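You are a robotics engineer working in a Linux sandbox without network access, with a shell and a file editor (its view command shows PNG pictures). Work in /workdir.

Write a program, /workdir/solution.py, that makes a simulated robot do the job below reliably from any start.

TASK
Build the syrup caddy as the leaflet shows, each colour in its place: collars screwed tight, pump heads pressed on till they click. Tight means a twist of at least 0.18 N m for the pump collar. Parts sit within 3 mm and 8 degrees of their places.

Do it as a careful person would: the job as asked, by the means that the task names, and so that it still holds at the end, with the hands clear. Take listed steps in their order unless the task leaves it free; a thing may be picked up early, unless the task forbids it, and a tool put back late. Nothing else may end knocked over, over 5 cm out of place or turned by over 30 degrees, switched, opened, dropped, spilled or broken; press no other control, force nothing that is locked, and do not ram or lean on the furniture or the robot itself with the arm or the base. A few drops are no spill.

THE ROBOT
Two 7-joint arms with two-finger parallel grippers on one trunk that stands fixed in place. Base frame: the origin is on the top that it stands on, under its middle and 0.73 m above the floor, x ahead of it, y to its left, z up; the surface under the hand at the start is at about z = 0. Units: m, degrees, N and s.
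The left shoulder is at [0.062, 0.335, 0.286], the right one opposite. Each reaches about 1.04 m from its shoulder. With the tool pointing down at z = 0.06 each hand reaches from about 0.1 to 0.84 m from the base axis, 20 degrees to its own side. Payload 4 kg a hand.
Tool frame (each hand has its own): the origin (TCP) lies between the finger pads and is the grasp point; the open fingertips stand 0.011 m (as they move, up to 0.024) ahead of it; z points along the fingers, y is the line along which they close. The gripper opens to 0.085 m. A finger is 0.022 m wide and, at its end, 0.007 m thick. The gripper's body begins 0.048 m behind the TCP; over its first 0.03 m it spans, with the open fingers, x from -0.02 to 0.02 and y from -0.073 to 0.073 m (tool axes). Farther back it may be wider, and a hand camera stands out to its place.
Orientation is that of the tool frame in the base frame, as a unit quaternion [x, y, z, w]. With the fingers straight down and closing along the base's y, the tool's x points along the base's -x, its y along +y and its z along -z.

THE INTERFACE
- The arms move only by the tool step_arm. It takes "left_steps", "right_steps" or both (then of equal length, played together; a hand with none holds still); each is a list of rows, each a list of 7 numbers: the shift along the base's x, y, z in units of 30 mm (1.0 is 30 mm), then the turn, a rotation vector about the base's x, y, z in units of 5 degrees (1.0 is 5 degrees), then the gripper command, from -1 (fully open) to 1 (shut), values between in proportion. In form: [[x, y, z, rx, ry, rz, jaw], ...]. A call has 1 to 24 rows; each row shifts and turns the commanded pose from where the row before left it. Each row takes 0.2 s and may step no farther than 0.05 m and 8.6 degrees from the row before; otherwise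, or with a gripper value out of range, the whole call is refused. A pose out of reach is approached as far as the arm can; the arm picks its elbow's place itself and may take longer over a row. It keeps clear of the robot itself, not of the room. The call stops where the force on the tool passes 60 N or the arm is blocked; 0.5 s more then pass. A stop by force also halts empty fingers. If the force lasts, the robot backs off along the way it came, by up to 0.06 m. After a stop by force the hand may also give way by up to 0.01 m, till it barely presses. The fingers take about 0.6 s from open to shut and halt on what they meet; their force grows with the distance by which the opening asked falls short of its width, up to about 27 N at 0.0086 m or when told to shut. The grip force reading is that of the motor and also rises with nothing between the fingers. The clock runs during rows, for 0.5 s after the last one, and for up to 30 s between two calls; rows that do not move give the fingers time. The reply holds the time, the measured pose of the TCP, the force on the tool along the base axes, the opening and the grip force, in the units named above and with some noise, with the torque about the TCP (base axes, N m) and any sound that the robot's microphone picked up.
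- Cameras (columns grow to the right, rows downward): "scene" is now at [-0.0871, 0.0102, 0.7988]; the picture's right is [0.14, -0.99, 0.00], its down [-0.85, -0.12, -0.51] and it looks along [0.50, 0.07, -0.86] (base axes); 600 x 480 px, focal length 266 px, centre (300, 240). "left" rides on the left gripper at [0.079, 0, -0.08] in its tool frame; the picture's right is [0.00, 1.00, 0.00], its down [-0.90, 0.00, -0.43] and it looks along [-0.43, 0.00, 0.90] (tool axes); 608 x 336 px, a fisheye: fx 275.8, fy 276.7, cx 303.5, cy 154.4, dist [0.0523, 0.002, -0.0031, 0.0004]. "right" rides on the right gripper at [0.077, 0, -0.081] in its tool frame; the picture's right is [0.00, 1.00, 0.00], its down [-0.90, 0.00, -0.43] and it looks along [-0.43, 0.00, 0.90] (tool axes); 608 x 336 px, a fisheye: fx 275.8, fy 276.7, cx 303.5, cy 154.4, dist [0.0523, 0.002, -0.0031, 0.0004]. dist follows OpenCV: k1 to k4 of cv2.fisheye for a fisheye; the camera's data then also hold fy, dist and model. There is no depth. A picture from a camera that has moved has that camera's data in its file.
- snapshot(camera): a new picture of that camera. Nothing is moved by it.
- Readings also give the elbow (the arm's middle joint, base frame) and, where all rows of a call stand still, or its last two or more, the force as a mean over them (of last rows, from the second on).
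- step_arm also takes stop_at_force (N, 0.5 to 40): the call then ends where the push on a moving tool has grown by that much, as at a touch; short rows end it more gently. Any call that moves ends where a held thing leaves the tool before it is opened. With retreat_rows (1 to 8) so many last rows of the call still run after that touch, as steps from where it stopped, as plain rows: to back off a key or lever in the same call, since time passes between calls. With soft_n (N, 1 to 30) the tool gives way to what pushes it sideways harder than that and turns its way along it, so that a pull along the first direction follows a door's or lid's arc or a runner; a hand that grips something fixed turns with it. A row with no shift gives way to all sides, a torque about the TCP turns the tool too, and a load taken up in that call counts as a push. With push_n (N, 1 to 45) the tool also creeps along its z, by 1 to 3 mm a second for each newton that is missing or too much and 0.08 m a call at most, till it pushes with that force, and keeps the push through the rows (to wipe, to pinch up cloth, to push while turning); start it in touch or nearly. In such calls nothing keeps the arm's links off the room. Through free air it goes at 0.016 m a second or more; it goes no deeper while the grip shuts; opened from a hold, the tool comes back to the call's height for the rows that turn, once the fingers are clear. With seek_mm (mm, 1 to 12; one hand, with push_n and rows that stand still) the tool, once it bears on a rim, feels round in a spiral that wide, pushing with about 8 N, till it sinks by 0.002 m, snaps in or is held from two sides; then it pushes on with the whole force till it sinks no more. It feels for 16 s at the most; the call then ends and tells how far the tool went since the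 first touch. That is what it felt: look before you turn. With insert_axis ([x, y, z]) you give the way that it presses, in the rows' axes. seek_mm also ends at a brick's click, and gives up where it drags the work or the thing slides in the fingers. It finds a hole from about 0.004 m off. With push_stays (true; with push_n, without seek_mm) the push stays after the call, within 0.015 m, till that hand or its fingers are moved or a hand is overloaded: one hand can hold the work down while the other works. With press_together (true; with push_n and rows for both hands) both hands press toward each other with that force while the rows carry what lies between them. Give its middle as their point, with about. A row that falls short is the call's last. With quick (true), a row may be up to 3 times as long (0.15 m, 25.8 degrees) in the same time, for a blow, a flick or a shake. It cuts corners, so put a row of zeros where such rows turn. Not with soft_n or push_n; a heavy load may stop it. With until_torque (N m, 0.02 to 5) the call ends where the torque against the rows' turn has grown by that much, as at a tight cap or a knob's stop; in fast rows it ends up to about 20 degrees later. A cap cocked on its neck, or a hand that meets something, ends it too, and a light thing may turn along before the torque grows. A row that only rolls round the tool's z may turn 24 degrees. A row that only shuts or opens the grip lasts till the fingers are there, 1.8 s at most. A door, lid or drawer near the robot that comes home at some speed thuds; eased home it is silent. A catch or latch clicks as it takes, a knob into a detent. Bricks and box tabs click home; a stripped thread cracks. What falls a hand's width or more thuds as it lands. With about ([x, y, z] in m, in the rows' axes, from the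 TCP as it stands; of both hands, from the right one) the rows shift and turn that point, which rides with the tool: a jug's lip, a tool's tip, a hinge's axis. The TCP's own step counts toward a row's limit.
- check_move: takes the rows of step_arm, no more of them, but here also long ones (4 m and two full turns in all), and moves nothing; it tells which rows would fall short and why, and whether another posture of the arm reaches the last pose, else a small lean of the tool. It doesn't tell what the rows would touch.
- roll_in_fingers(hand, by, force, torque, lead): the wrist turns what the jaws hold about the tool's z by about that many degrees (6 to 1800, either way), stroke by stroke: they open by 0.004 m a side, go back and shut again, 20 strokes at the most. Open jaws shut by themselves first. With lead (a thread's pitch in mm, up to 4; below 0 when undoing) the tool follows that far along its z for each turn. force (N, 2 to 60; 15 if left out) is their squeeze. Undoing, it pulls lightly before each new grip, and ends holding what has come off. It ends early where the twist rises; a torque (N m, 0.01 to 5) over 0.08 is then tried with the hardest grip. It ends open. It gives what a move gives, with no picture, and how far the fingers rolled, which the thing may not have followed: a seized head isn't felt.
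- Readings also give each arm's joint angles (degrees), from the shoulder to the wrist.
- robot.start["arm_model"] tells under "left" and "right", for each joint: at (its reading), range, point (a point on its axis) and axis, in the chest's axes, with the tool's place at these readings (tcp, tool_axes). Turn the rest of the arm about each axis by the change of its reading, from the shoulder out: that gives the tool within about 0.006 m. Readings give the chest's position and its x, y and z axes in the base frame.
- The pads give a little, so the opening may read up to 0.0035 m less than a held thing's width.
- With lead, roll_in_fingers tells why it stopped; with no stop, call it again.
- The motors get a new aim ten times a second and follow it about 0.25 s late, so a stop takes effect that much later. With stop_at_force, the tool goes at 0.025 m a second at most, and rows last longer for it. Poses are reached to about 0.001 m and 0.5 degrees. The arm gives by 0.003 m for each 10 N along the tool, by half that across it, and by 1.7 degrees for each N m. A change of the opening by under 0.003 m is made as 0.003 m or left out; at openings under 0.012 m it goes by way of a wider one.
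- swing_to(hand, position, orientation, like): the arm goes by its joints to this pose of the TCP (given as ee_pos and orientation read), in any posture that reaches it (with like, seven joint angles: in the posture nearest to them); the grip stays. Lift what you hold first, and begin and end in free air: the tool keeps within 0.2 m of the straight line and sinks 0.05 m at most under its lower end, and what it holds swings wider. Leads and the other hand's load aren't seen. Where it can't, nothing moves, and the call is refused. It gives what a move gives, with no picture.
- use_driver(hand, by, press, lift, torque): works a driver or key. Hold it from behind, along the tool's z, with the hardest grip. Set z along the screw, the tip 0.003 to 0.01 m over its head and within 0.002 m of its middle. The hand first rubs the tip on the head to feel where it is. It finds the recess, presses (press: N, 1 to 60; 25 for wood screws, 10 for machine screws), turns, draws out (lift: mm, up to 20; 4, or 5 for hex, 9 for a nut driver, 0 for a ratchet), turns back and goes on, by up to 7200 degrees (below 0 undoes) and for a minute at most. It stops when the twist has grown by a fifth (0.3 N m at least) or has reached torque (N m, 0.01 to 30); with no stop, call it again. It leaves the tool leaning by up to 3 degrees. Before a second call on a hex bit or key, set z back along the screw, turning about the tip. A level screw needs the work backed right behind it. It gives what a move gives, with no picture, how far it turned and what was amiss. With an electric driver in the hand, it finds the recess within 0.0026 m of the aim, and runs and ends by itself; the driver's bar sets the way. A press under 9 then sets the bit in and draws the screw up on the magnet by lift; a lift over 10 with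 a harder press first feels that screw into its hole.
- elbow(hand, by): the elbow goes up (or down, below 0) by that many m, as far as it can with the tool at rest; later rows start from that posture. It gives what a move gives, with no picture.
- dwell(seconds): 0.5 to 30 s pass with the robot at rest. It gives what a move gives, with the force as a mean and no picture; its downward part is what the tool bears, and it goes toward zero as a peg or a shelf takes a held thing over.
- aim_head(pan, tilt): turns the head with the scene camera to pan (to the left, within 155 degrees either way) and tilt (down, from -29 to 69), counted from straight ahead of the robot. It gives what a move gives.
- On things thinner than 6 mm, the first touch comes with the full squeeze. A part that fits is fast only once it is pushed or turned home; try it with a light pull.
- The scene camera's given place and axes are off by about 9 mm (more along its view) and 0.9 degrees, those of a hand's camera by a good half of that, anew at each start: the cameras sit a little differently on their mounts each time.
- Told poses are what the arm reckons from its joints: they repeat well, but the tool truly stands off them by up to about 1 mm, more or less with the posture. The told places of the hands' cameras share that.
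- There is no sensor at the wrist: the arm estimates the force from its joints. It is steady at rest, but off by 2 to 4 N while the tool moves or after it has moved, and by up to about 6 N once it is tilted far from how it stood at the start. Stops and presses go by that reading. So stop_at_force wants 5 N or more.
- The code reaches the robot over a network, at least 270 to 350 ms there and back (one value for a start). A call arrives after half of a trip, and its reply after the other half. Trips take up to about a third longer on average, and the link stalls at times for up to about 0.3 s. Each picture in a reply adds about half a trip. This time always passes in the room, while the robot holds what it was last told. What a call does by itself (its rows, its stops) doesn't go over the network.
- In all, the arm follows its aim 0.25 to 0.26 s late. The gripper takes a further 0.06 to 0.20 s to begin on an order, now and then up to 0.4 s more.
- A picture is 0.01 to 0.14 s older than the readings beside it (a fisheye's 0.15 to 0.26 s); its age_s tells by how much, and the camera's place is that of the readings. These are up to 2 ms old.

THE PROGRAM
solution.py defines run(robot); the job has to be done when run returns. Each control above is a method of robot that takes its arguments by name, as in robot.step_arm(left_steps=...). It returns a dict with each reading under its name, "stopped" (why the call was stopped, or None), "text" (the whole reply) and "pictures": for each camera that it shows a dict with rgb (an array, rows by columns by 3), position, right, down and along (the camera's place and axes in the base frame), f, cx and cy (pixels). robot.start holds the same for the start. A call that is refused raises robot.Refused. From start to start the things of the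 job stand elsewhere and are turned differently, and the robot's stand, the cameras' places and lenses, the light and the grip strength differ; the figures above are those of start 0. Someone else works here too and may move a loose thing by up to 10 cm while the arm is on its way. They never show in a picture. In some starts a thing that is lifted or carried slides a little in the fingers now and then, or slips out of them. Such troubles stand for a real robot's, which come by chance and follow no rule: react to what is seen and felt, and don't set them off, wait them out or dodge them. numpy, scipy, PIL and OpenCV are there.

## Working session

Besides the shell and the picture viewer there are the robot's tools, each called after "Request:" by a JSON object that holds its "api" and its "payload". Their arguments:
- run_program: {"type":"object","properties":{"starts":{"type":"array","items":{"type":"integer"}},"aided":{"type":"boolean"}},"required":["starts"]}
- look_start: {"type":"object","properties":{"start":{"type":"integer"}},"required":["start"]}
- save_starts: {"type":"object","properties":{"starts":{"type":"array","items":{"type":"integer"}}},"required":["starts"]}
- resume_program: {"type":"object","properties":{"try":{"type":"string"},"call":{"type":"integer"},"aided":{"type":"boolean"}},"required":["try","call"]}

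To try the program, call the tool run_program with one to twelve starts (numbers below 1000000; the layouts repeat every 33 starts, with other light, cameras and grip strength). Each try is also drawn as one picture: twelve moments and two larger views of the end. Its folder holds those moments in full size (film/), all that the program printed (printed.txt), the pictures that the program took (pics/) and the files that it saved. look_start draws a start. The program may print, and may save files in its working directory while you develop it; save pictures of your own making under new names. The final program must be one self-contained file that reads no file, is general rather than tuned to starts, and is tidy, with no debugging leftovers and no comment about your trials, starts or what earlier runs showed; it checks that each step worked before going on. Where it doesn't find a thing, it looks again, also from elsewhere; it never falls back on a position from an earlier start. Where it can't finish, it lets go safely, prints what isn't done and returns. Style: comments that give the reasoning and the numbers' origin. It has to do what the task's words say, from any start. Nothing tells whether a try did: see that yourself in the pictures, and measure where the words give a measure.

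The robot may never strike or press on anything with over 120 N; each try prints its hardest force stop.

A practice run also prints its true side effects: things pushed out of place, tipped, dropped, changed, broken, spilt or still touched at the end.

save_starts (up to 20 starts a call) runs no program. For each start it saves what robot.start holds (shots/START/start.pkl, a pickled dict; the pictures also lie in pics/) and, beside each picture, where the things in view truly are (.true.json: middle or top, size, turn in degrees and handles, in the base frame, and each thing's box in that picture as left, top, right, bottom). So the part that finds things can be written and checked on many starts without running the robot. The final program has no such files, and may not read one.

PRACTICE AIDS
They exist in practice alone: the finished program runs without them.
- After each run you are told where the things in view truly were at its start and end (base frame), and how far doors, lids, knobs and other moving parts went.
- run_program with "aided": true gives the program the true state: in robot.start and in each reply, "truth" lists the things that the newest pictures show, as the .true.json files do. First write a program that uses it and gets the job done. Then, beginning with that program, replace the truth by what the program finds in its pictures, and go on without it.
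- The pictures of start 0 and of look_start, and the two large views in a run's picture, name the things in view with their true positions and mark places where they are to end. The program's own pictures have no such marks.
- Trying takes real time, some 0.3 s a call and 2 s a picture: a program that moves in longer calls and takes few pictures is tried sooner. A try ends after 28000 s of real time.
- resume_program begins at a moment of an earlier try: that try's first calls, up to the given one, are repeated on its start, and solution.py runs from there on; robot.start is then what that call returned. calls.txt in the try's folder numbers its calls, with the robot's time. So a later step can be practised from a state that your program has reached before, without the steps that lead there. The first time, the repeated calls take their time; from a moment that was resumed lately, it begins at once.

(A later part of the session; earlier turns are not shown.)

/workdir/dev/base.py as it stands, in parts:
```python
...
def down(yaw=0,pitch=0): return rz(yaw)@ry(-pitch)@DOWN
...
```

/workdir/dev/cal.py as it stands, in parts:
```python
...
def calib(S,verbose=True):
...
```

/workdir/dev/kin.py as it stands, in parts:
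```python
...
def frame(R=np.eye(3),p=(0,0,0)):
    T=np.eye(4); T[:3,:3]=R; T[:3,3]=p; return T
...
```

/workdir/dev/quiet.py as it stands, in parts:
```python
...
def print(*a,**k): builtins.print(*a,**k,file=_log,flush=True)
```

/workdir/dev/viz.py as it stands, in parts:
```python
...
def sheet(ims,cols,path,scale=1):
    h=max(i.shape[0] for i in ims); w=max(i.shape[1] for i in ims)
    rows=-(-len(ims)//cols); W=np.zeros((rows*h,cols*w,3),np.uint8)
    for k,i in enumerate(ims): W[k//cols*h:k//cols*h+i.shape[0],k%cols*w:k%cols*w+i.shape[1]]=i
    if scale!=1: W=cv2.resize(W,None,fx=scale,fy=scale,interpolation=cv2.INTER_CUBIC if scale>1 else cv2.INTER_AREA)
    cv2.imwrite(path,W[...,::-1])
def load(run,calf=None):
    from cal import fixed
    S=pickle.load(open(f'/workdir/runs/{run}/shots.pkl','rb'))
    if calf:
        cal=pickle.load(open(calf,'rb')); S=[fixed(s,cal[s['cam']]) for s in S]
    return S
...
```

```bash
cd /workdir; cat dev/cal.py dev/viz.py dev/exlib.py dev/quiet.py; cat dev/ex5.py
```

```text
import sys; sys.path.insert(0,'/workdir/dev')
from viz import *
from scipy.spatial.transform import Rotation as Rot
from scipy.optimize import least_squares
import itertools,time
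def rays(c,uv):
    x=(uv[...,0]-c['cx'])/c['f']; y=(uv[...,1]-c['cy'])/c['fy']; td=np.hypot(x,y)+1e-12; t=td.copy(); k=c['dist']
    for _ in range(8):
        t2=t*t; t=td/(1+t2*(k[0]+t2*(k[1]+t2*(k[2]+t2*k[3]))))
    return np.stack([np.sin(t)*x/td,np.sin(t)*y/td,np.cos(t)],-1)
def camR(c): return Rot.from_matrix(np.array([c['right'],c['down'],c['along']]).T).as_matrix()
def calib(S,verbose=True):
    sift=cv2.SIFT_create(contrastThreshold=0.012,enable_precise_upscale=True)
    F=[]
    for c in S:
        g=cv2.cvtColor(c['rgb'],cv2.COLOR_RGB2GRAY)
        k,d=sift.detectAndCompute(g,None); uv=np.array([p.pt for p in k]); d=np.sqrt(d/d.sum(1,keepdims=True))
        F.append((rays(c,uv),d,uv))
    I=[];A=[];B=[]
    for i,j in itertools.combinations(range(len(S)),2):
        m=cv2.BFMatcher().knnMatch(F[i][1],F[j][1],k=2)
        for a,b in m:
            if a.distance<0.8*b.distance and np.linalg.norm(F[i][2][a.queryIdx]-F[j][2][a.trainIdx])>3: I.append((i,j)); A.append(F[i][0][a.queryIdx]); B.append(F[j][0][a.trainIdx])
    I=np.array(I);A=np.array(A);B=np.array(B)
    Rs=np.array([camR(c) for c in S]); Ps=np.array([c['position'] for c in S])
    def geo(x):
        R=Rs@Rot.from_rotvec(x[3:6]).as_matrix(); P=Ps+Rs@x[:3]
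        a=np.einsum('nij,nj->ni',R[I[:,0]],A); b=np.einsum('nij,nj->ni',R[I[:,1]],B); t=P[I[:,1]]-P[I[:,0]]
        n=np.cross(a,b); nn=(n*n).sum(1); da=(np.cross(t,b)*n).sum(1)/nn; db=(np.cross(t,a)*n).sum(1)/nn
        e=(t*n).sum(1)/np.sqrt(nn)/np.hypot(da,db)*276
        return e,da,db,(P[I[:,0]]+a*da[:,None]+P[I[:,1]]+b*db[:,None])/2,np.sqrt(nn)
    x=np.zeros(6)
    for gate in (12,4,1.5):
        e,da,db,X,s=geo(x); ok=(abs(e)<gate)&(da>.1)&(db>.1)&(da<.8)&(db<.8)&(s>.1)
        r=least_squares(lambda x:geo(x)[0][ok],x,loss='cauchy',f_scale=gate/4,x_scale=1e-3); x=r.x
    e,da,db,X,s=geo(x)
    sd=np.sqrt(np.diag(np.linalg.inv(r.jac.T@r.jac)))*e[ok].std()
    if verbose:
        z=X[ok,2]; t=(abs(z)<.005)&(s[ok]>.3)
        print(len(I),ok.sum(),'rms',e[ok].std().round(2),'mm',(x[:3]*1000).round(2),'deg',np.degrees(x[3:]).round(2),'sd',(sd*1000).round(2),'table z',t.sum(),np.median(z[t])*1000)
    return x,X[ok]
def fixed(c,x):
    R=camR(c); c=dict(c); c['position']=c['position']+R@x[:3]; R=R@Rot.from_rotvec(x[3:]).as_matrix()
    c['right'],c['down'],c['along']=R.T; return c
if __name__=='__main__':
    S=pickle.load(open('/workdir/runs/005_start0/shots.pkl','rb'))
    out={}
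    for h in('left','right'):
        C=[s for s in S if s['cam']==h and s['tag']=='cal']
        t=time.time(); out[h],X=calib(C); print(time.time()-t)
        calib(C[:7]); calib(C[7:]); calib(C[::2]); calib(C[1::2]); calib([C[i] for i in (0,2,6,8,9)])
        L=X[(X[:,0]>.49)&(X[:,0]<.65)&(X[:,2]>.02)&(X[:,1]>-.14)&(X[:,1]<.27)]
        A=np.c_[L[:,1],L[:,2],np.ones(len(L))]; r=least_squares(lambda p:A@p-L[:,0],[0,.4,.5],loss='cauchy',f_scale=.002); print('leaflet',len(L),r.x,np.degrees(np.arctan(r.x[1])))
    pickle.dump(out,open('/workdir/tmp/cal0.pkl','wb'))
import numpy as np, cv2, pickle
def project(c,P):
    d=np.asarray(P,float)-c['position']
    x=d@c['right']; y=d@c['down']; z=d@c['along']
    if 'dist' not in c: return np.stack([c['cx']+c['f']*x/z,c['cy']+c['f']*y/z],-1)
    r=np.hypot(x,y)+1e-12; t=np.arctan2(r,z); k=c['dist']; t2=t*t
    td=t*(1+t2*(k[0]+t2*(k[1]+t2*(k[2]+t2*k[3]))))
    return np.stack([c['cx']+c['f']*td*x/r,c['cy']+c['fy']*td*y/r],-1)
def rect(c,o,u,v,w,h):
    i,j=np.meshgrid(np.arange(w),np.arange(h))
    P=np.array(o)+i[...,None]*np.array(u)+j[...,None]*np.array(v)
    m=project(c,P).astype(np.float32)
    return cv2.remap(c['rgb'],m[...,0],m[...,1],cv2.INTER_CUBIC)
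def sheet(ims,cols,path,scale=1):
    h=max(i.shape[0] for i in ims); w=max(i.shape[1] for i in ims)
    rows=-(-len(ims)//cols); W=np.zeros((rows*h,cols*w,3),np.uint8)
    for k,i in enumerate(ims): W[k//cols*h:k//cols*h+i.shape[0],k%cols*w:k%cols*w+i.shape[1]]=i
    if scale!=1: W=cv2.resize(W,None,fx=scale,fy=scale,interpolation=cv2.INTER_CUBIC if scale>1 else cv2.INTER_AREA)
    cv2.imwrite(path,W[...,::-1])
def load(run,calf=None):
    from cal import fixed
    S=pickle.load(open(f'/workdir/runs/{run}/shots.pkl','rb'))
    if calf:
        cal=pickle.load(open(calf,'rb')); S=[fixed(s,cal[s['cam']]) for s in S]
    return S
def ortho(c,o,u,v,ur,vr,res=0.0002,grid=10,gain=1.3):
    """rectified picture on plane o+a*u+b*v, a in ur (mm) to the right, b in vr (mm) upward, with ticks"""
    u=np.array(u,float);v=np.array(v,float); k=0.001/res
    w=int((ur[1]-ur[0])*k); h=int((vr[1]-vr[0])*k)
    im=rect(c,np.array(o)+u*ur[0]/1000+v*vr[1]/1000,u*res,-v*res,w,h)
    im=np.clip(255*(im/255.*gain)**.8,0,255).astype(np.uint8); ov=im.copy()
    for a in range(int(np.ceil(ur[0]/grid))*grid,int(ur[1]),grid):
        x=int(round((a-ur[0])*k)); cv2.line(ov,(x,0),(x,h),(0,255,255),1); cv2.putText(im,str(a),(x+1,10),0,.35,(255,255,0))
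    for b in range(int(np.ceil(vr[0]/grid))*grid,int(vr[1]),grid):
        y=int(round((vr[1]-b)*k)); cv2.line(ov,(0,y),(w,y),(0,255,255),1); cv2.putText(im,str(b),(1,y-1),0,.35,(255,255,0))
    return cv2.addWeighted(im,.7,ov,.3,0)
def side(s,h,ur,vr,res,off=0,grid=10):
    p=np.array(s['read'][h+'_ee_pos']); d=p-s['position']; d[2]=0; d/=np.linalg.norm(d); u=np.cross(d,[0,0,1])
    return ortho(s,p+d*off,u,[0,0,1],ur,vr,res=res,grid=grid)
def say(b,h,what=''):
    r=b.last; print(what,'|',r['stopped'],'|',r[h+'_ee_pos'],'F',r[h+'_contact_force'],'T',r[h+'_ft_torque'],'w',r[h+'_grip_width'],r[h+'_gripper_force'],[ (k,v) for k,v in r.items() if not k.startswith(('left','right','chest','head','pictures','truth','text','stopped'))])
def grip(b,h,w):
    b.jaw[h]=1-2*w/0.085; b.last=b.r.step_arm(**{h+'_steps':[[0,0,0,0,0,0,b.jaw[h]]]}); say(b,h,'grip')
def truth(b,key,cam='scene'):
    r=b.r.snapshot(camera=cam)
    for t in r['truth']['things'] if isinstance(r['truth'],dict) else r['truth']:
        if any(k in t['name'] for k in key): print('   T',t['name'],t['centre'],t['yaw'],t['tilt'],t['foot_top_z'])
def sidelook(b,h,target,dist=.19,tag='',pitch=60):
    swing(b,h,*lookpose(target,dist,90 if h=='right' else -90,pitch)); b.snap(h,tag)
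import builtins
_log=open('log.txt','w')
def print(*a,**k): builtins.print(*a,**k,file=_log,flush=True)
SURVEY=[(.40,.10,.27,0,0),(.45,.00,.26,55,10),(.42,.29,.30,10,0),(.33,.22,.29,95,0),(.36,.30,.29,170,0),(.30,.08,.27,-170,0),(.42,.20,.27,-65,5),(.33,.03,.23,-15,-12),(.42,.06,.24,-10,22)]
def run(robot):
    b=Bot(robot); b.ch={h:Chain(robot.start,h) for h in('left','right')}
    swing(b,'right',[.36,-.34,.34],down(-60))
    for h,sg in(('left',1),('right',-1)):
        for i in (8,0,7,2,1,3,4,5,6):
            x,y,z,yaw,pit=SURVEY[i]
            swing(b,h,[x,sg*y,z],down(sg*yaw,pit)); b.snap(h,'survey%d'%i)
        swing(b,h,[.36,sg*.30,.34],down(-sg*90))
    b.save()
```

```bash
cd /workdir; rm -f tmp/*.png; cat > tmp/s1.py <<'E'
import sys; sys.path.insert(0,'/workdir/dev')
from viz import *
S=load('009_start0')
print([ (s['cam'],s['tag']) for s in S])
sheet([s['rgb'] for s in S[:9]],3,'tmp/a.png')
sheet([s['rgb'] for s in S[9:]],3,'tmp/b.png')
print(S[0]['truth'] if not isinstance(S[0]['truth'],dict) else S[0]['truth'].keys())
A=pickle.load(open('tmp/allt.pkl','rb'))
print(type(A)); 
for t in A[0]: print(t)
E
python3 tmp/s1.py | cut -c1-400
```

```text
[('left', 'survey8'), ('left', 'survey0'), ('left', 'survey7'), ('left', 'survey2'), ('left', 'survey1'), ('left', 'survey3'), ('left', 'survey4'), ('left', 'survey5'), ('left', 'survey6'), ('right', 'survey8'), ('right', 'survey0'), ('right', 'survey7'), ('right', 'survey2'), ('right', 'survey1'), ('right', 'survey3'), ('right', 'survey4'), ('right', 'survey5'), ('right', 'survey6')]
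[{'name': 'syrup caddy', 'centre': [0.337, 0.064, 0.023], 'size': [0.27, 0.11, 0.045], 'yaw': -99.0, 'tilt': 0, 'foot_top_z': [0.0, 0.045]}, {'name': 'lime pump bottle', 'centre': [0.422, 0.333, 0.062], 'size': [0.054, 0.054, 0.106], 'yaw': 111.0, 'tilt': 0, 'foot_top_z': [0.009, 0.115]}, {'name': 'syrup pump', 'centre': [0.255, -0.149, 0.078], 'size': [0.028, 0.028, 0.138], 'yaw': -88.0, 'tilt': 
<class 'dict'>
{'name': 'syrup caddy', 'centre': [0.337, 0.064, 0.023], 'size': [0.27, 0.11, 0.045], 'yaw': -99.0, 'tilt': 0, 'foot_top_z': [0.0, 0.045], 'box': [536, -29, 633, 94]}
{'name': 'lime pump bottle', 'centre': [0.422, 0.333, 0.062], 'size': [0.054, 0.054, 0.106], 'yaw': 111.0, 'tilt': 0, 'foot_top_z': [0.009, 0.115]}
{'name': 'syrup pump', 'centre': [0.255, -0.149, 0.078], 'size': [0.028, 0.028, 0.138], 'yaw': -88.0, 'tilt': 0, 'foot_top_z': [0.009, 0.147], 'box': [562, -66, 609, -15]}
{'name': 'lime name plate', 'centre': [0.346, -0.265, 0.027], 'size': [0.046, 0.004, 0.036], 'yaw': -88.0, 'tilt': 0, 'foot_top_z': [0.009, 0.045], 'box': [455, 0, 498, 17]}
{'name': 'mango pump bottle', 'centre': [0.35, 0.461, 0.062], 'size': [0.054, 0.054, 0.106], 'yaw': 137.0, 'tilt': 0, 'foot_top_z': [0.009, 0.115]}
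{'name': 'syrup pump', 'centre': [0.341, -0.146, 0.078], 'size': [0.028, 0.028, 0.138], 'yaw': -88.0, 'tilt': 0, 'foot_top_z': [0.009, 0.147], 'box': [564, 8, 613, 50]}
{'name': 'mango name plate', 'centre': [0.432, -0.262, 0.027], 'size': [0.046, 0.004, 0.036], 'yaw': -88.0, 'tilt': 0, 'foot_top_z': [0.009, 0.045], 'box': [451, 66, 489, 78]}
{'name': 'ginger pump bottle', 'centre': [0.333, 0.299, 0.062], 'size': [0.054, 0.054, 0.106], 'yaw': -53.0, 'tilt': 0, 'foot_top_z': [0.009, 0.115]}
{'name': 'syrup pump', 'centre': [0.427, -0.143, 0.078], 'size': [0.028, 0.028, 0.138], 'yaw': -88.0, 'tilt': 0, 'foot_top_z': [0.009, 0.147], 'box': [556, 79, 595, 108]}
{'name': 'ginger name plate', 'centre': [0.26, -0.268, 0.027], 'size': [0.046, 0.004, 0.036], 'yaw': -88.0, 'tilt': 0, 'foot_top_z': [0.009, 0.045], 'box': [453, -69, 503, -43]}
{'name': 'pump collar', 'centre': [0.184, 0.306, 0.02], 'size': [0.036, 0.036, 0.021], 'yaw': 113.0, 'tilt': 0, 'foot_top_z': [0.009, 0.03]}
{'name': 'pump head', 'centre': [0.486, -0.367, 0.012], 'size': [0.028, 0.054, 0.023], 'yaw': -99.0, 'tilt': 0, 'foot_top_z': [0.0, 0.023], 'box': [377, 83, 401, 123]}
{'name': 'pump collar', 'centre': [0.454, -0.008, 0.011], 'size': [0.036, 0.036, 0.021], 'yaw': -146.0, 'tilt': 0, 'foot_top_z': [0.0, 0.021], 'box': [561, 97, 581, 113]}
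{'name': 'pump head', 'centre': [0.276, -0.359, 0.012], 'size': [0.028, 0.054, 0.023], 'yaw': 76.0, 'tilt': 0, 'foot_top_z': [0.0, 0.023], 'box': [394, -80, 431, -32]}
{'name': 'pump collar', 'centre': [0.453, 0.127, 0.011], 'size': [0.036, 0.036, 0.021], 'yaw': -112.0, 'tilt': 0, 'foot_top_z': [0.0, 0.021], 'box': [597, 95, 617, 118]}
{'name': 'pump head', 'centre': [0.343, -0.203, 0.021], 'size': [0.028, 0.054, 0.023], 'yaw': -88.0, 'tilt': 0, 'foot_top_z': [0.009, 0.032], 'box': [490, -11, 524, 36]}
```

View /workdir/tmp/a.png

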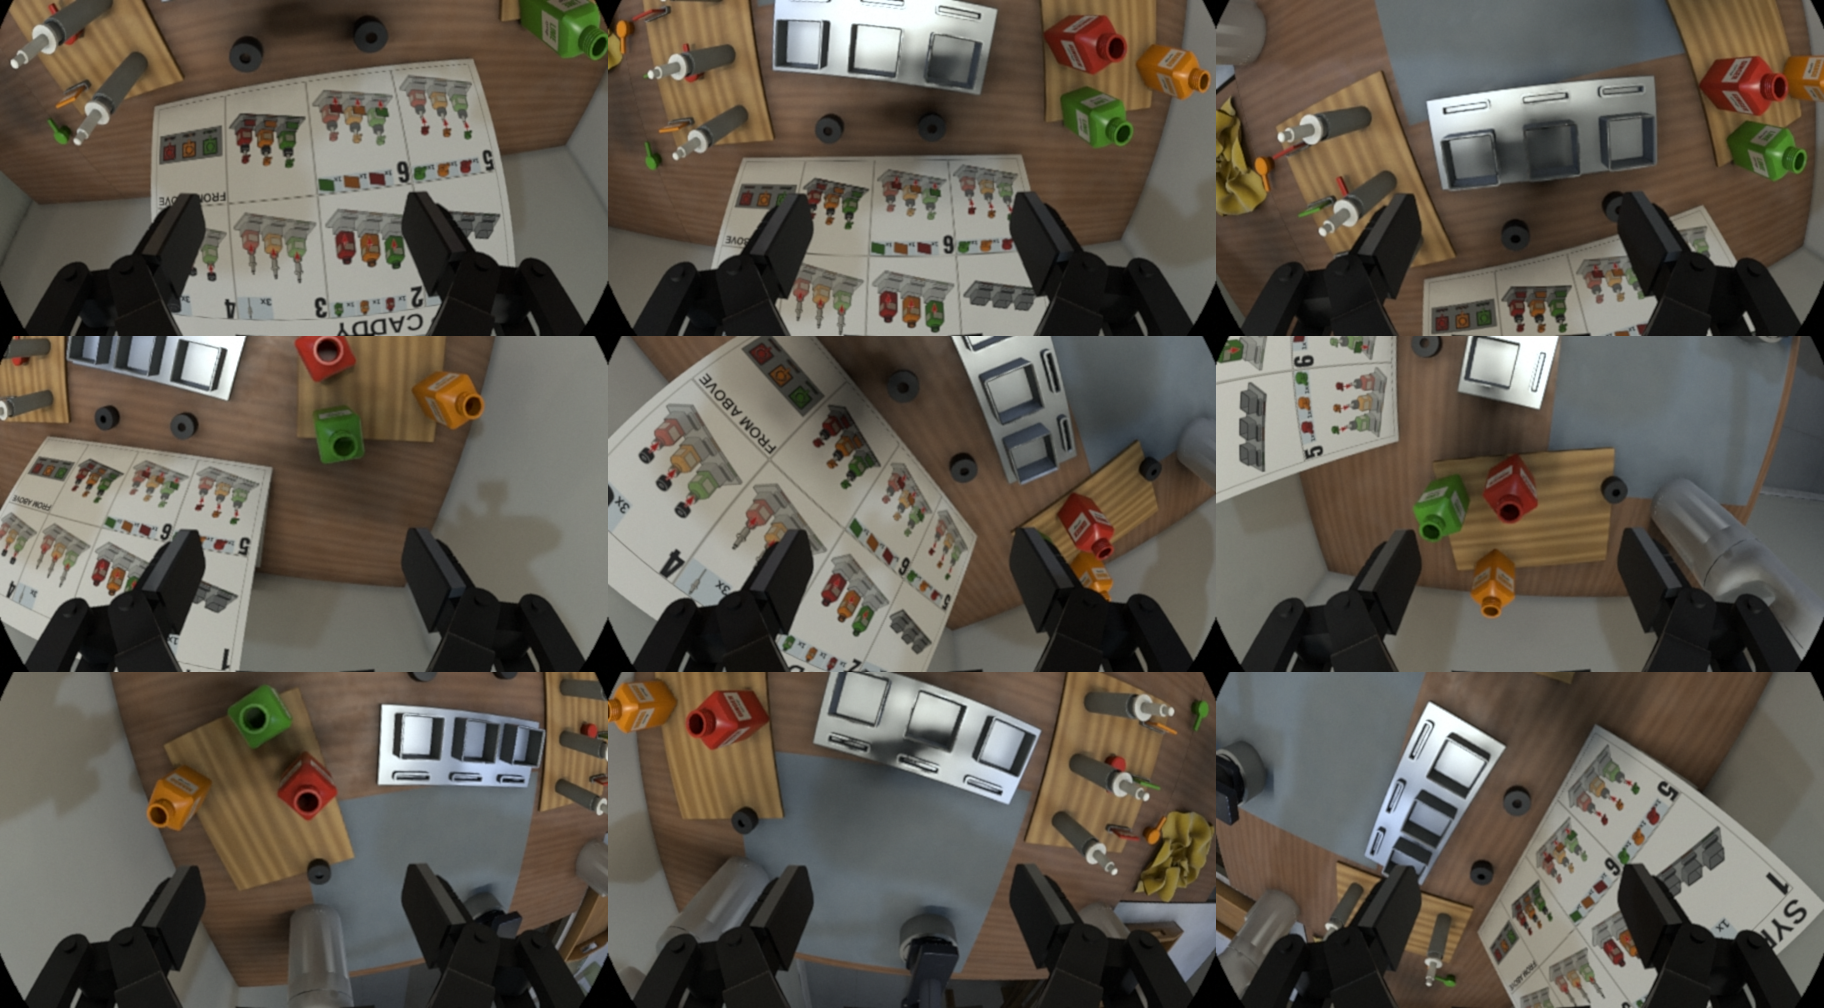

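View /workdir/tmp/b.png

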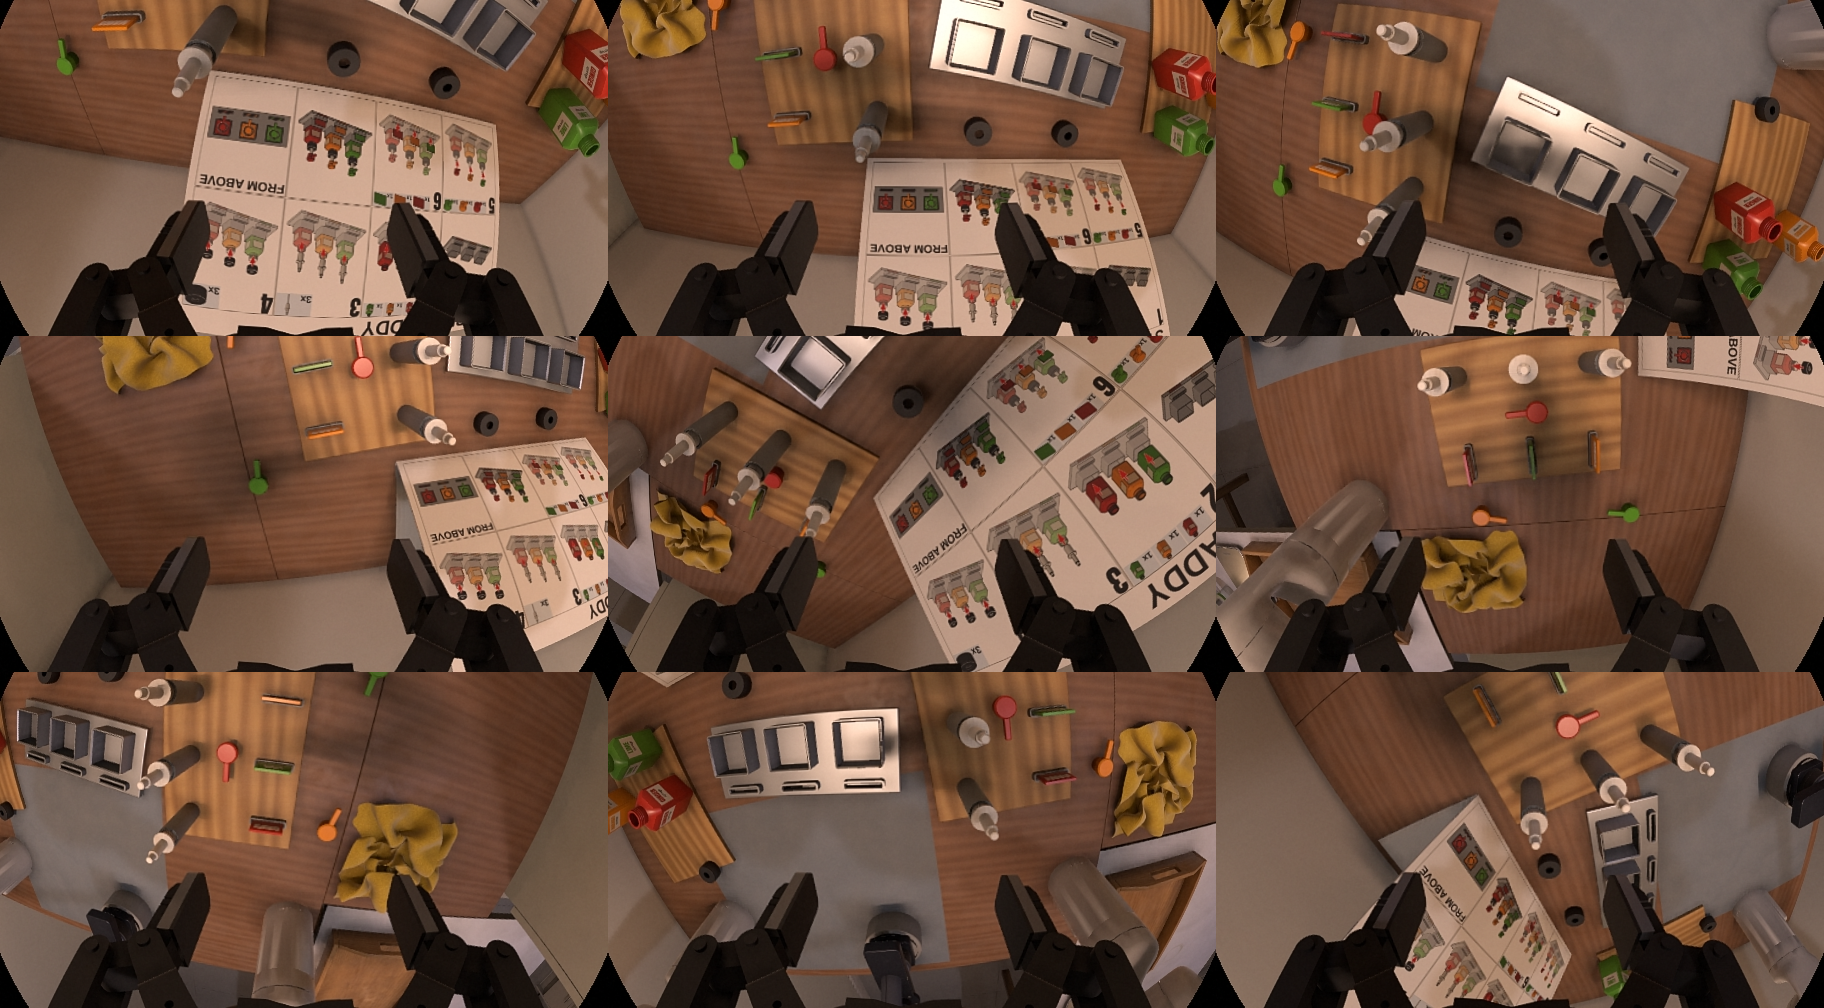

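```bash
cd /workdir; mkdir -p src; cat > src/p0_geometry.py <<'E'
"""Builds the syrup caddy in the leaflet's order: bottles, pumps, collars, heads, name plates.

The hand cameras survey the top and are calibrated on those same pictures. Each part is found by
fitting its outline to several pictures. One planner moves every part: it tries grasps with both arms
against a model of the room, and sets a part down or hands it over where no single grasp will do.
Lengths are in metres and angles in degrees unless a name or a comment says otherwise.
"""
import itertools
from dataclasses import dataclass, field

import cv2
import numpy as np
from scipy import ndimage
from scipy.optimize import least_squares
from scipy.spatial.transform import Rotation

MM = 0.001
UP = np.array([0.0, 0.0, 1.0])


class Trouble(Exception):
    """A step didn't work; the caller looks again and tries anew."""


# ---------------------------------------------------------------------------------------- geometry

def shift(x=0.0, y=0.0, z=0.0):
    pose = np.eye(4)
    pose[:3, 3] = x, y, z
    return pose


def turn(axis, degrees):
    """The pose that turns about 'x', 'y', 'z' or a unit vector."""
    axis = np.eye(3)['xyz'.index(axis)] if isinstance(axis, str) else np.asarray(axis)
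    pose = np.eye(4)
    pose[:3, :3] = Rotation.from_rotvec(axis * np.radians(degrees)).as_matrix()
    return pose


def inverse(pose):
    return np.linalg.inv(pose)


def carry(pose, points):
    """Points given in the pose's frame, in the outer frame. Many poses give many sets of points."""
    return points @ np.swapaxes(pose[..., :3, :3], -1, -2) + (pose[:3, 3] if pose.ndim == 2 else pose[:, None, :3, 3])


def moved(pose, by):
    """The pose (or poses) shifted along the outer frame's axes."""
    pose = pose.copy()
    pose[..., :3, 3] += by
    return pose


def norm(vectors):
    return np.sqrt(np.einsum('...i,...i', vectors, vectors))


def unit(vectors):
    return vectors / np.maximum(norm(vectors), 1e-12)[..., None]


def angle_between(a, b):
    return np.degrees(np.arccos(np.clip(np.sum(unit(a) * unit(b), -1), -1, 1)))


def tilt_of(pose):
    return angle_between(pose[..., :3, 2], UP)


def yaw_of(pose):
    return np.degrees(np.arctan2(pose[1, 0], pose[0, 0]))


def grid(*axes):
    return np.stack(np.meshgrid(*axes, indexing='ij'), -1)


def tool_pose(x, y, z, yaw=0.0, pitch=0.0):
    """Fingers down. At yaw 0 the camera is on the robot's side; pitch swings the fingertips away from it."""
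    return shift(x, y, z) @ turn('z', yaw) @ turn('y', 180 - pitch)


class Prism:
    """An upright prism with rounded corners: a box, a cylinder or anything between. Given in mm.

    `top` is the (width, depth, corner radius) of the upper face where it differs from the lower one.
    """

    def __init__(self, z0, z1, width, depth=None, radius=None, x=0.0, y=0.0, top=None):
        section = (width, width, width / 2) if depth is None else (width, depth, radius or 0.0)
        rings = [self._ring(*face, z) for face, z in ((section, z0), (top or section, z1))]
        self.corners = (np.concatenate(rings) + (x, y, 0)) * MM
        width, depth, radius = np.mean([section, top or section], 0)
        self.middle = np.array([x, y, (z0 + z1) / 2]) * MM
        self.half = np.array([width, depth, z1 - z0]) / 2 * MM
        self.radius = radius * MM

    @staticmethod
    def _ring(width, depth, radius, z):
        steps = 1 if radius == 0 else 4 if radius < 9 else 8
        angles = (np.arange(4 * steps) + 0.5) * np.pi / 2 / steps
        spokes = np.c_[np.cos(angles), np.sin(angles)]
        ring = np.sign(spokes) * (width / 2 - radius, depth / 2 - radius) + radius * spokes
        return np.c_[ring, np.full(len(ring), z)]

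    def distance(self, points):
        """Signed distance of points in the prism's own frame; below zero inside."""
        beyond = np.abs(points - self.middle) - self.half
        a, b, up = beyond[..., 0] + self.radius, beyond[..., 1] + self.radius, beyond[..., 2]
        side = np.hypot(np.maximum(a, 0), np.maximum(b, 0)) + np.minimum(np.maximum(a, b), 0) - self.radius
        return np.hypot(np.maximum(side, 0), np.maximum(up, 0)) + np.minimum(np.maximum(side, up), 0)
E
cat > tmp/calall.py <<'E'
import sys,glob; sys.path.insert(0,'/workdir/dev')
from cal import *
out={}
for d in sorted(glob.glob('/workdir/runs/00[89]_start*')):
    S=pickle.load(open(d+'/shots.pkl','rb')); n=int(d.split('start')[1])
    for h in('left','right'):
        t=time.time(); print(n,h,end=' '); out[n,h]=calib([s for s in S if s['cam']==h])
pickle.dump(out,open('/workdir/tmp/calall.pkl','wb')); print(time.time()-t)
E
python3 tmp/calall.py | cut -c1-200
```

```text
1 left 4071 1538 rms 0.49 mm [4.03 1.14 2.41] deg [-0.28 -0.34  0.15] sd [0.21 0.33 0.28 0.63 0.51 0.46] table z 19 1.2921204302693834
1 right 6091 2428 rms 0.45 mm [-3.41 -5.43 -0.98] deg [0.46 0.24 0.22] sd [0.13 0.19 0.18 0.35 0.3  0.3 ] table z 42 1.0663173166675366
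20 left 5656 2294 rms 0.43 mm [-0.47 -1.89 -6.59] deg [ 0.29  0.55 -0.18] sd [0.13 0.22 0.18 0.41 0.31 0.28] table z 35 0.3865244782582933
20 right 4519 1572 rms 0.53 mm [-3.85  4.18 10.13] deg [-0.31 -0.23  0.29] sd [0.21 0.32 0.3  0.58 0.56 0.48] table z 21 1.8641638548924366
29 left 5488 2167 rms 0.49 mm [ 3.28  1.43 -5.93] deg [-0.06  0.73  0.13] sd [0.14 0.24 0.22 0.46 0.34 0.34] table z 25 1.4961841864735426
29 right 4917 2036 rms 0.46 mm [-0.39 -1.97 -9.17] deg [ 0.3   0.14 -0.15] sd [0.13 0.23 0.23 0.4  0.29 0.34] table z 27 0.1621849212661841
4 left 4629 1801 rms 0.44 mm [-2.84 -0.66  1.51] deg [ 0.26  0.19 -0.56] sd [0.14 0.26 0.18 0.53 0.35 0.28] table z 49 1.329798463376497
4 right 6857 2585 rms 0.42 mm [-3.53 -0.43 12.51] deg [0.13 0.31 0.03] sd [0.11 0.16 0.12 0.32 0.29 0.23] table z 38 2.07322135983766
0 left 6212 2312 rms 0.43 mm [0.51 9.02 5.59] deg [-0.05  0.2   0.55] sd [0.11 0.18 0.13 0.39 0.29 0.24] table z 25 2.284488021303932
0 right 4025 1558 rms 0.47 mm [ 1.93 -0.75 -5.98] deg [-0.71  0.31 -0.58] sd [0.16 0.29 0.21 0.56 0.37 0.35] table z 25 1.3541519699972748
11 left 6082 2316 rms 0.47 mm [ 2.63 -2.24 -4.02] deg [0.11 0.26 0.1 ] sd [0.14 0.25 0.17 0.51 0.36 0.29] table z 22 0.3405233916693867
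11 right 4936 1635 rms 0.43 mm [ 4.79  1.06 11.62] deg [ 0.39 -0.04  0.26] sd [0.14 0.24 0.17 0.48 0.33 0.31] table z 13 0.0778201708421522
12 left 4531 1624 rms 0.44 mm [1.45 1.86 6.47] deg [ 0.07  0.13 -0.43] sd [0.16 0.25 0.21 0.49 0.4  0.33] table z 27 1.1421236564887194
12 right 4503 1672 rms 0.48 mm [ 2.03 -2.4   1.04] deg [-0.09 -0.13 -0.66] sd [0.15 0.27 0.26 0.49 0.37 0.38] table z 23 1.7437088663838085
13 left 4796 1610 rms 0.48 mm [  1.62   6.01 -10.28] deg [ 0.17 -0.06 -0.08] sd [0.2  0.33 0.26 0.62 0.48 0.4 ] table z 32 0.5671515508330477
13 right 5927 2090 rms 0.46 mm [ 3.71  6.19 -1.11] deg [-0.06  0.04  0.02] sd [0.15 0.23 0.2  0.44 0.38 0.33] table z 40 0.7496746753040684
15 left 5325 2065 rms 0.44 mm [-3.01  1.04  2.32] deg [-0.04  0.39 -0.  ] sd [0.14 0.25 0.17 0.51 0.34 0.27] table z 18 1.4496875275047811
15 right 6337 2196 rms 0.48 mm [-2.73  0.14 10.19] deg [ 0.15 -0.48  0.01] sd [0.15 0.23 0.18 0.47 0.42 0.32] table z 36 1.4497372135435365
2 left 5179 2015 rms 0.43 mm [-1.7  -4.76  7.23] deg [ 0.12  0.01 -0.05] sd [0.13 0.22 0.18 0.41 0.33 0.3 ] table z 20 1.612038796206
2 right 5226 1910 rms 0.49 mm [-3.04  0.19  6.06] deg [0.31 0.13 0.19] sd [0.16 0.25 0.22 0.46 0.39 0.37] table z 54 1.5989826915038114
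24 left 5556 2164 rms 0.45 mm [5.15 1.72 3.85] deg [-0.05  0.29 -0.63] sd [0.15 0.25 0.16 0.48 0.39 0.28] table z 17 -1.3108588449004255
24 right 3978 1341 rms 0.47 mm [ 3.68  7.32 -9.93] deg [-0.21  0.31  0.24] sd [0.14 0.3  0.23 0.61 0.39 0.43] table z 28 1.4501834067930375
27 left 4615 1764 rms 0.53 mm [-1.34 -4.93 -2.9 ] deg [ 0.36  0.   -0.7 ] sd [0.24 0.33 0.28 0.62 0.57 0.45] table z 12 1.9520132493982683
27 right 5746 2282 rms 0.47 mm [ 5.42 -3.85 -8.  ] deg [0.   0.11 0.12] sd [0.14 0.23 0.21 0.4  0.31 0.33] table z 34 1.4436854778227814
30 left 5535 2101 rms 0.45 mm [-5.51 -4.41 -2.77] deg [ 0.43 -0.68  0.02] sd [0.17 0.28 0.19 0.54 0.4  0.32] table z 39 1.2661960232997482
30 right 5915 2137 rms 0.46 mm [-1.69  1.29 -8.3 ] deg [-0.39  0.7   0.37] sd [0.14 0.2  0.17 0.41 0.35 0.32] table z 21 3.0503753750729947
5 left 5885 2298 rms 0.46 mm [-2.81 -5.79  0.03] deg [ 0.06  0.03 -0.08] sd [0.14 0.23 0.2  0.44 0.33 0.3 ] table z 37 2.3401985409253756
5 right 5513 2049 rms 0.49 mm [ 0.11  2.85 -5.47] deg [ 0.18 -0.29  0.18] sd [0.15 0.25 0.22 0.47 0.35 0.35] table z 25 1.3622175707992124
6 left 5069 1814 rms 0.47 mm [-0.35  7.91 -3.91] deg [-0.13  0.16  0.13] sd [0.17 0.29 0.22 0.55 0.42 0.36] table z 18 2.5070033213670517
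6 right 5760 2169 rms 0.49 mm [-1.79 -7.59  2.  ] deg [ 0.24 -0.4   0.19] sd [0.15 0.23 0.23 0.44 0.35 0.36] table z 31 0.947965067734563
8 left 6073 2313 rms 0.49 mm [-2.2   0.67  4.52] deg [ 0.17 -0.14  0.1 ] sd [0.14 0.24 0.18 0.49 0.36 0.3 ] table z 45 2.0344124250978037
8 right 5663 2259 rms 0.44 mm [ 6.71 -0.36 -3.74] deg [-0.14  0.19  0.41] sd [0.12 0.21 0.16 0.4  0.29 0.27] table z 27 1.5270835729003784
2.4855170249938965
```

```bash
cd /workdir; cat > src/p1_things.py <<'E'


# ------------------------------------------------------------------------------------------ things
# All sizes were measured in the hand cameras' pictures and with the fingers. A part's frame has its
# origin under the middle of its foot and z up, as it stands in the finished caddy.

COLOURS = ('lime', 'mango', 'ginger')
PITCH = 88                      # mm from socket to socket
SOCKET_Y, SLOT_Y = 17, -40      # mm from the caddy's middle; x runs to the right as seen from the slots
BOARD = 9 * MM                  # the boards' thickness

SHAPES = {
    'bottle': [Prism(0, 76, 50, 50, 7), Prism(76, 88, 50, 50, 7, top=(27, 27, 13.5)), Prism(88, 106, 27)],
    'pump': [Prism(0, 59, 6), Prism(59, 69, 6, top=(20, 20, 10)), Prism(69, 96, 20), Prism(96, 99, 28),
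             Prism(99, 129, 12), Prism(129, 138, 8)],
    'collar': [Prism(0, 21, 36)],
    'head': [Prism(0, 12, 22), Prism(12, 23, 27.5), Prism(15, 22, 30, 8, x=25)],
    'plate': [Prism(0, 36, 46, 4)],
    'caddy': [Prism(0, 12, 270, 110)]
             + [Prism(12, 45, 58, 58, x=k * PITCH, y=SOCKET_Y) for k in (-1, 0, 1)]
             + [Prism(12, 22, 56, 12, x=k * PITCH, y=SLOT_Y) for k in (-1, 0, 1)],
    'tube': [Prism(0, 95, 25)],
    'stand': [Prism(0, 12, 56, 12)],
}


@dataclass(eq=False)
class Thing:
    kind: str
    colour: str = ''
    pose: np.ndarray = None
    shape: list = field(default=None, repr=False)
    seat: np.ndarray = None     # once it is built in: its pose in the caddy's frame
    since: int = 0              # the number of the first picture that shows it where it is now

    def __post_init__(self):
        self.shape = self.shape or SHAPES[self.kind]
        self.corners = np.concatenate([prism.corners for prism in self.shape])
        self.middle = np.array([0, 0, self.corners[:, 2].max() / 2])
        self.reach = norm(self.corners - self.middle).max()

    def __str__(self):
        return f'{self.colour} {self.kind}'

    @property
    def centre(self):
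        return carry(self.pose, self.middle)

    def distance(self, points):
        local = carry(inverse(self.pose), points)
        return np.min([prism.distance(local) for prism in self.shape], 0)


def hand_balls(opening):
    """Balls (x, y, z, radius in the tool frame) that fill the hand; the two pads' 30 come first.

    Each finger is a parallel linkage of 57.5 mm, so its pad moves ahead by 13 mm as it shuts.
    """
    face = opening / 2 / MM
    joint = -77.5 + np.sqrt(57.5 ** 2 - (face - 5.7) ** 2)
    knuckle = np.array([55.5 + 6.6 * face / 42.5, -64 - 24 * face / 42.5])

    def link(start, end, count, across, radius):
        return [(x, side * y, z, radius) for y, z in np.linspace(start, end, count) for x in across for side in (1, -1)]

    balls = link((face + 3.75, joint + 10), (face + 3.75, joint + 41.5), 5, (-8, 0, 8), 3.9)
    balls += link((face + 9, joint + 15), (face + 24, joint - 5), 3, (-7, 7), 7)
    balls += link((face + 25.5, joint - 14), knuckle, 3, (-8, 8), 7.5)
    balls += link((face + 7.5, joint), (18, -70), 4, (-13, 0, 13), 7)
    balls += link((10, -80), (46, -85), 3, (0,), 21)
    balls += [(0, 0, z, 40) for z in (-115, -145)]                                 # the gripper's housing
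    balls += [(81, 0, -95, 20), (55, 0, -112, 18)]                                 # camera and bracket
    balls += link((11, -100), (11, -112), 2, (-43,), 18)                           # a box opposite the camera
    balls += link((0, -154), (26, -154), 2, (52,), 28)                             # the wrist's camera housing
    return np.array(balls) * MM
E
cat > src/p2_view.py <<'E'


# ---------------------------------------------------------------------------------------- pictures

class View:
    """One picture of a hand's fisheye camera."""

    def __init__(self, number, picture, camera, tool, opening):
        self.number, self.camera, self.tool, self.opening = number, camera, tool, opening
        self.rgb = picture['rgb']
        self.focal = np.array([picture['f'], picture['fy']])
        self.middle = np.array([picture['cx'], picture['cy']])
        self.series = np.r_[picture['dist'][::-1], 1.0]
        self.told = shift(*picture['position'])
        self.told[:3, :3] = Rotation.from_matrix(np.c_[picture['right'], picture['down'], picture['along']]).as_matrix()
        self._clear = None

    @property
    def pose(self):
        return self.told @ self.camera.mount

    @property
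    def eye(self):
        return self.pose[:3, 3]

    def project(self, points):
        pose = self.pose
        local = (points - pose[:3, 3]) @ pose[:3, :3]
        aside = np.hypot(local[..., 0], local[..., 1]) + 1e-12
        angle = np.minimum(np.arctan2(aside, local[..., 2]), 1.6)
        return self.middle + self.focal * local[..., :2] * (angle * np.polyval(self.series, angle ** 2) / aside)[..., None]

    def rays(self, pixels):
        """Unit rays in the camera's own axes."""
        flat = (pixels - self.middle) / self.focal
        angle = bent = norm(flat) + 1e-12
        for _ in range(8):
            angle = bent / np.polyval(self.series, angle ** 2)
        return np.c_[flat * (np.sin(angle) / bent)[:, None], np.cos(angle)]

    @property
    def clear(self):
        """The pixels that show the room: inside the lens's circle and not behind the own fingers."""
        if self._clear is None:
            rows, columns = self.rgb.shape[:2]
            self._clear = np.zeros((rows, columns), np.uint8)
            cv2.circle(self._clear, (columns // 2, rows // 2), 316, 1, -1)
            balls = hand_balls(self.opening)
            balls = balls[balls[:, 2] > -0.09]
            centres = carry(self.tool, balls[:, :3])
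            sizes = 1.15 * self.focal[0] * (balls[:, 3] + MM) / norm(centres - self.eye)
            for pixel, size in zip(self.project(centres), sizes):
                cv2.circle(self._clear, tuple(np.rint(pixel).astype(int).tolist()), int(size + 1), 0, -1)
            self._clear[[0, 1, -2, -1]] = self._clear[:, [0, 1, -2, -1]] = 0
        return self._clear

    def read(self, image, pixels):
        """The nearest pixels of an image of this view; those outside it read its border."""
        x, y = np.rint(pixels[..., 0]).astype(int), np.rint(pixels[..., 1]).astype(int)
        return image[y.clip(0, image.shape[0] - 1), x.clip(0, image.shape[1] - 1)]

    def colours(self, pixels):
        """Interpolated colours at rows of pixels, scaled so that white paper is 1."""
        return cv2.remap(self.rgb, pixels.astype(np.float32), None, cv2.INTER_LINEAR) / self.camera.white


@dataclass
class Camera:
    mount: np.ndarray = field(default_factory=shift)    # its true pose in the frame of the told one
    white: np.ndarray = field(default_factory=lambda: np.full(3, 150, np.float32))


def calibrate(views):
    """Sets the camera's mount so that rays to the same spot meet, and returns those spots.

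    The told mount is off by up to 10 mm. Views that differ in yaw, pitch and place pin all six figures.
    """
    sift = cv2.SIFT_create(contrastThreshold=0.012, enable_precise_upscale=True)
    found = []
    for view in views:
        keys, marks = sift.detectAndCompute(cv2.cvtColor(view.rgb, cv2.COLOR_RGB2GRAY), view.clear)
        found.append((view.rays(np.array([key.pt for key in keys])), np.sqrt(marks / marks.sum(1, keepdims=True))))
    pairs = [(i, j, found[i][0][best.queryIdx], found[j][0][best.trainIdx])
             for i, j in itertools.combinations(range(len(views)), 2)
             for best, second in cv2.BFMatcher().knnMatch(found[i][1], found[j][1], k=2)
             if best.distance < 0.8 * second.distance]
    first, other, first_rays, other_rays = map(np.array, zip(*pairs))
    told = np.array([view.told for view in views])

    def mount(figures):
        pose = shift(*figures[:3])
        pose[:3, :3] = Rotation.from_rotvec(figures[3:]).as_matrix()
        return pose

    def meet(figures):
        """By how many pixels each pair of rays misses, where they come closest, and whether that is sound."""
        poses = told @ mount(figures)
        a = np.einsum('nij,nj->ni', poses[first, :3, :3], first_rays)
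        b = np.einsum('nij,nj->ni', poses[other, :3, :3], other_rays)
        base, cross = poses[other, :3, 3] - poses[first, :3, 3], np.cross(a, b)
        sine = norm(cross)
        ranges = np.array([np.sum(np.cross(base, ray) * cross, 1) / sine ** 2 for ray in (b, a)])
        miss = np.sum(base * cross, 1) / sine / np.hypot(*ranges) * views[0].focal[0]
        sound = (ranges.min(0) > 0.1) & (ranges.max(0) < 0.8) & (sine > 0.1)
        return miss, poses[first, :3, 3] + a * ranges[0][:, None], sound

    figures = np.zeros(6)
    for gate in (12, 4, 1.5):
        miss, spots, sound = meet(figures)
        good = sound & (np.abs(miss) < gate)
        figures = least_squares(lambda f: meet(f)[0][good], figures, loss='cauchy', f_scale=gate / 4, x_scale=MM).x
    if good.sum() < 300:
        raise Trouble('too few spots to calibrate the camera')
    views[0].camera.mount = mount(figures)
    for view in views:
        view._clear = None
    return spots[good]
E
cat > dev/off.py <<'E'
"""offline harness"""
import sys,glob,pickle,time,os
src=''.join(open(f).read() for f in sorted(glob.glob('/workdir/src/p*.py')))
import linecache; open('/workdir/tmp/all.py','w').write(src)
sys.path.insert(0,'/workdir/tmp'); sys.path.insert(0,'/workdir/dev')
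sys.dont_write_bytecode=True
from all import *
import all as M
from viz import sheet
ALLT=pickle.load(open('/workdir/tmp/allt.pkl','rb'))
RUNS={int(d.split('start')[1]):d for d in sorted(glob.glob('/workdir/runs/00[89]_start*')+glob.glob('/workdir/runs/01[01]_start*')) if os.path.exists(d+'/shots.pkl')}
def qpose(p,q):
    T=shift(*p); T[:3,:3]=Rotation.from_quat(q).as_matrix(); return T
def views_of(n,cache=True):
    S=pickle.load(open(RUNS[n]+'/shots.pkl','rb')); cams={h:Camera() for h in('left','right')}
    V=[View(i,s,cams[s['cam']],qpose(s['read'][s['cam']+'_ee_pos'],s['read'][s['cam']+'_orientation']),s['read'][s['cam']+'_grip_width']) for i,s in enumerate(S)]
    f=f'/workdir/tmp/c{n}.pkl'
    if cache and os.path.exists(f): C=pickle.load(open(f,'rb'))
    else:
        C={}
        for h in cams: sp=calibrate([v for v in V if v.camera is cams[h]]); C[h]=(cams[h].mount,sp)
        pickle.dump(C,open(f,'wb'))
    for h in cams: cams[h].mount=C[h][0]
    return V,np.concatenate([C[h][1] for h in cams])
def bright(im,g=.7): return (255*(im/255.)**g).astype(np.uint8)
E
cat > tmp/s2.py <<'E'
import sys; sys.path.insert(0,'/workdir/dev')
from off import *
ims=[]
for n in sorted(RUNS):
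    V,sp=views_of(n)
    P=grid(np.arange(.8,-.0,-.003),np.arange(.7,-.7,-.003),[0.])[:,:,0]
    C=[];
    for v in V:
        px=v.project(P); c=v.read(v.rgb,px).astype(float); c[(v.read(v.clear,px)==0)|(norm(P-v.eye)>.62)]=np.nan; C.append(c)
    import warnings; warnings.simplefilter('ignore')
    m=np.nan_to_num(np.nanmedian(C,0)).astype(np.uint8); m=bright(m); cv2.putText(m,str(n),(5,20),0,.7,(255,255,0),2); ims.append(m)
sheet(ims,4,'tmp/a.png')
v=V[1]; im=bright(v.rgb,.5); im[cv2.morphologyEx(v.clear,cv2.MORPH_GRADIENT,np.ones((2,2)))>0]=(0,255,255); sheet([im],1,'tmp/b.png',1.5)
E
rm -f tmp/*.png; time python3 tmp/s2.py
```

```text
real	1m36.152s
user	2m31.062s
sys	0m7.726s
```

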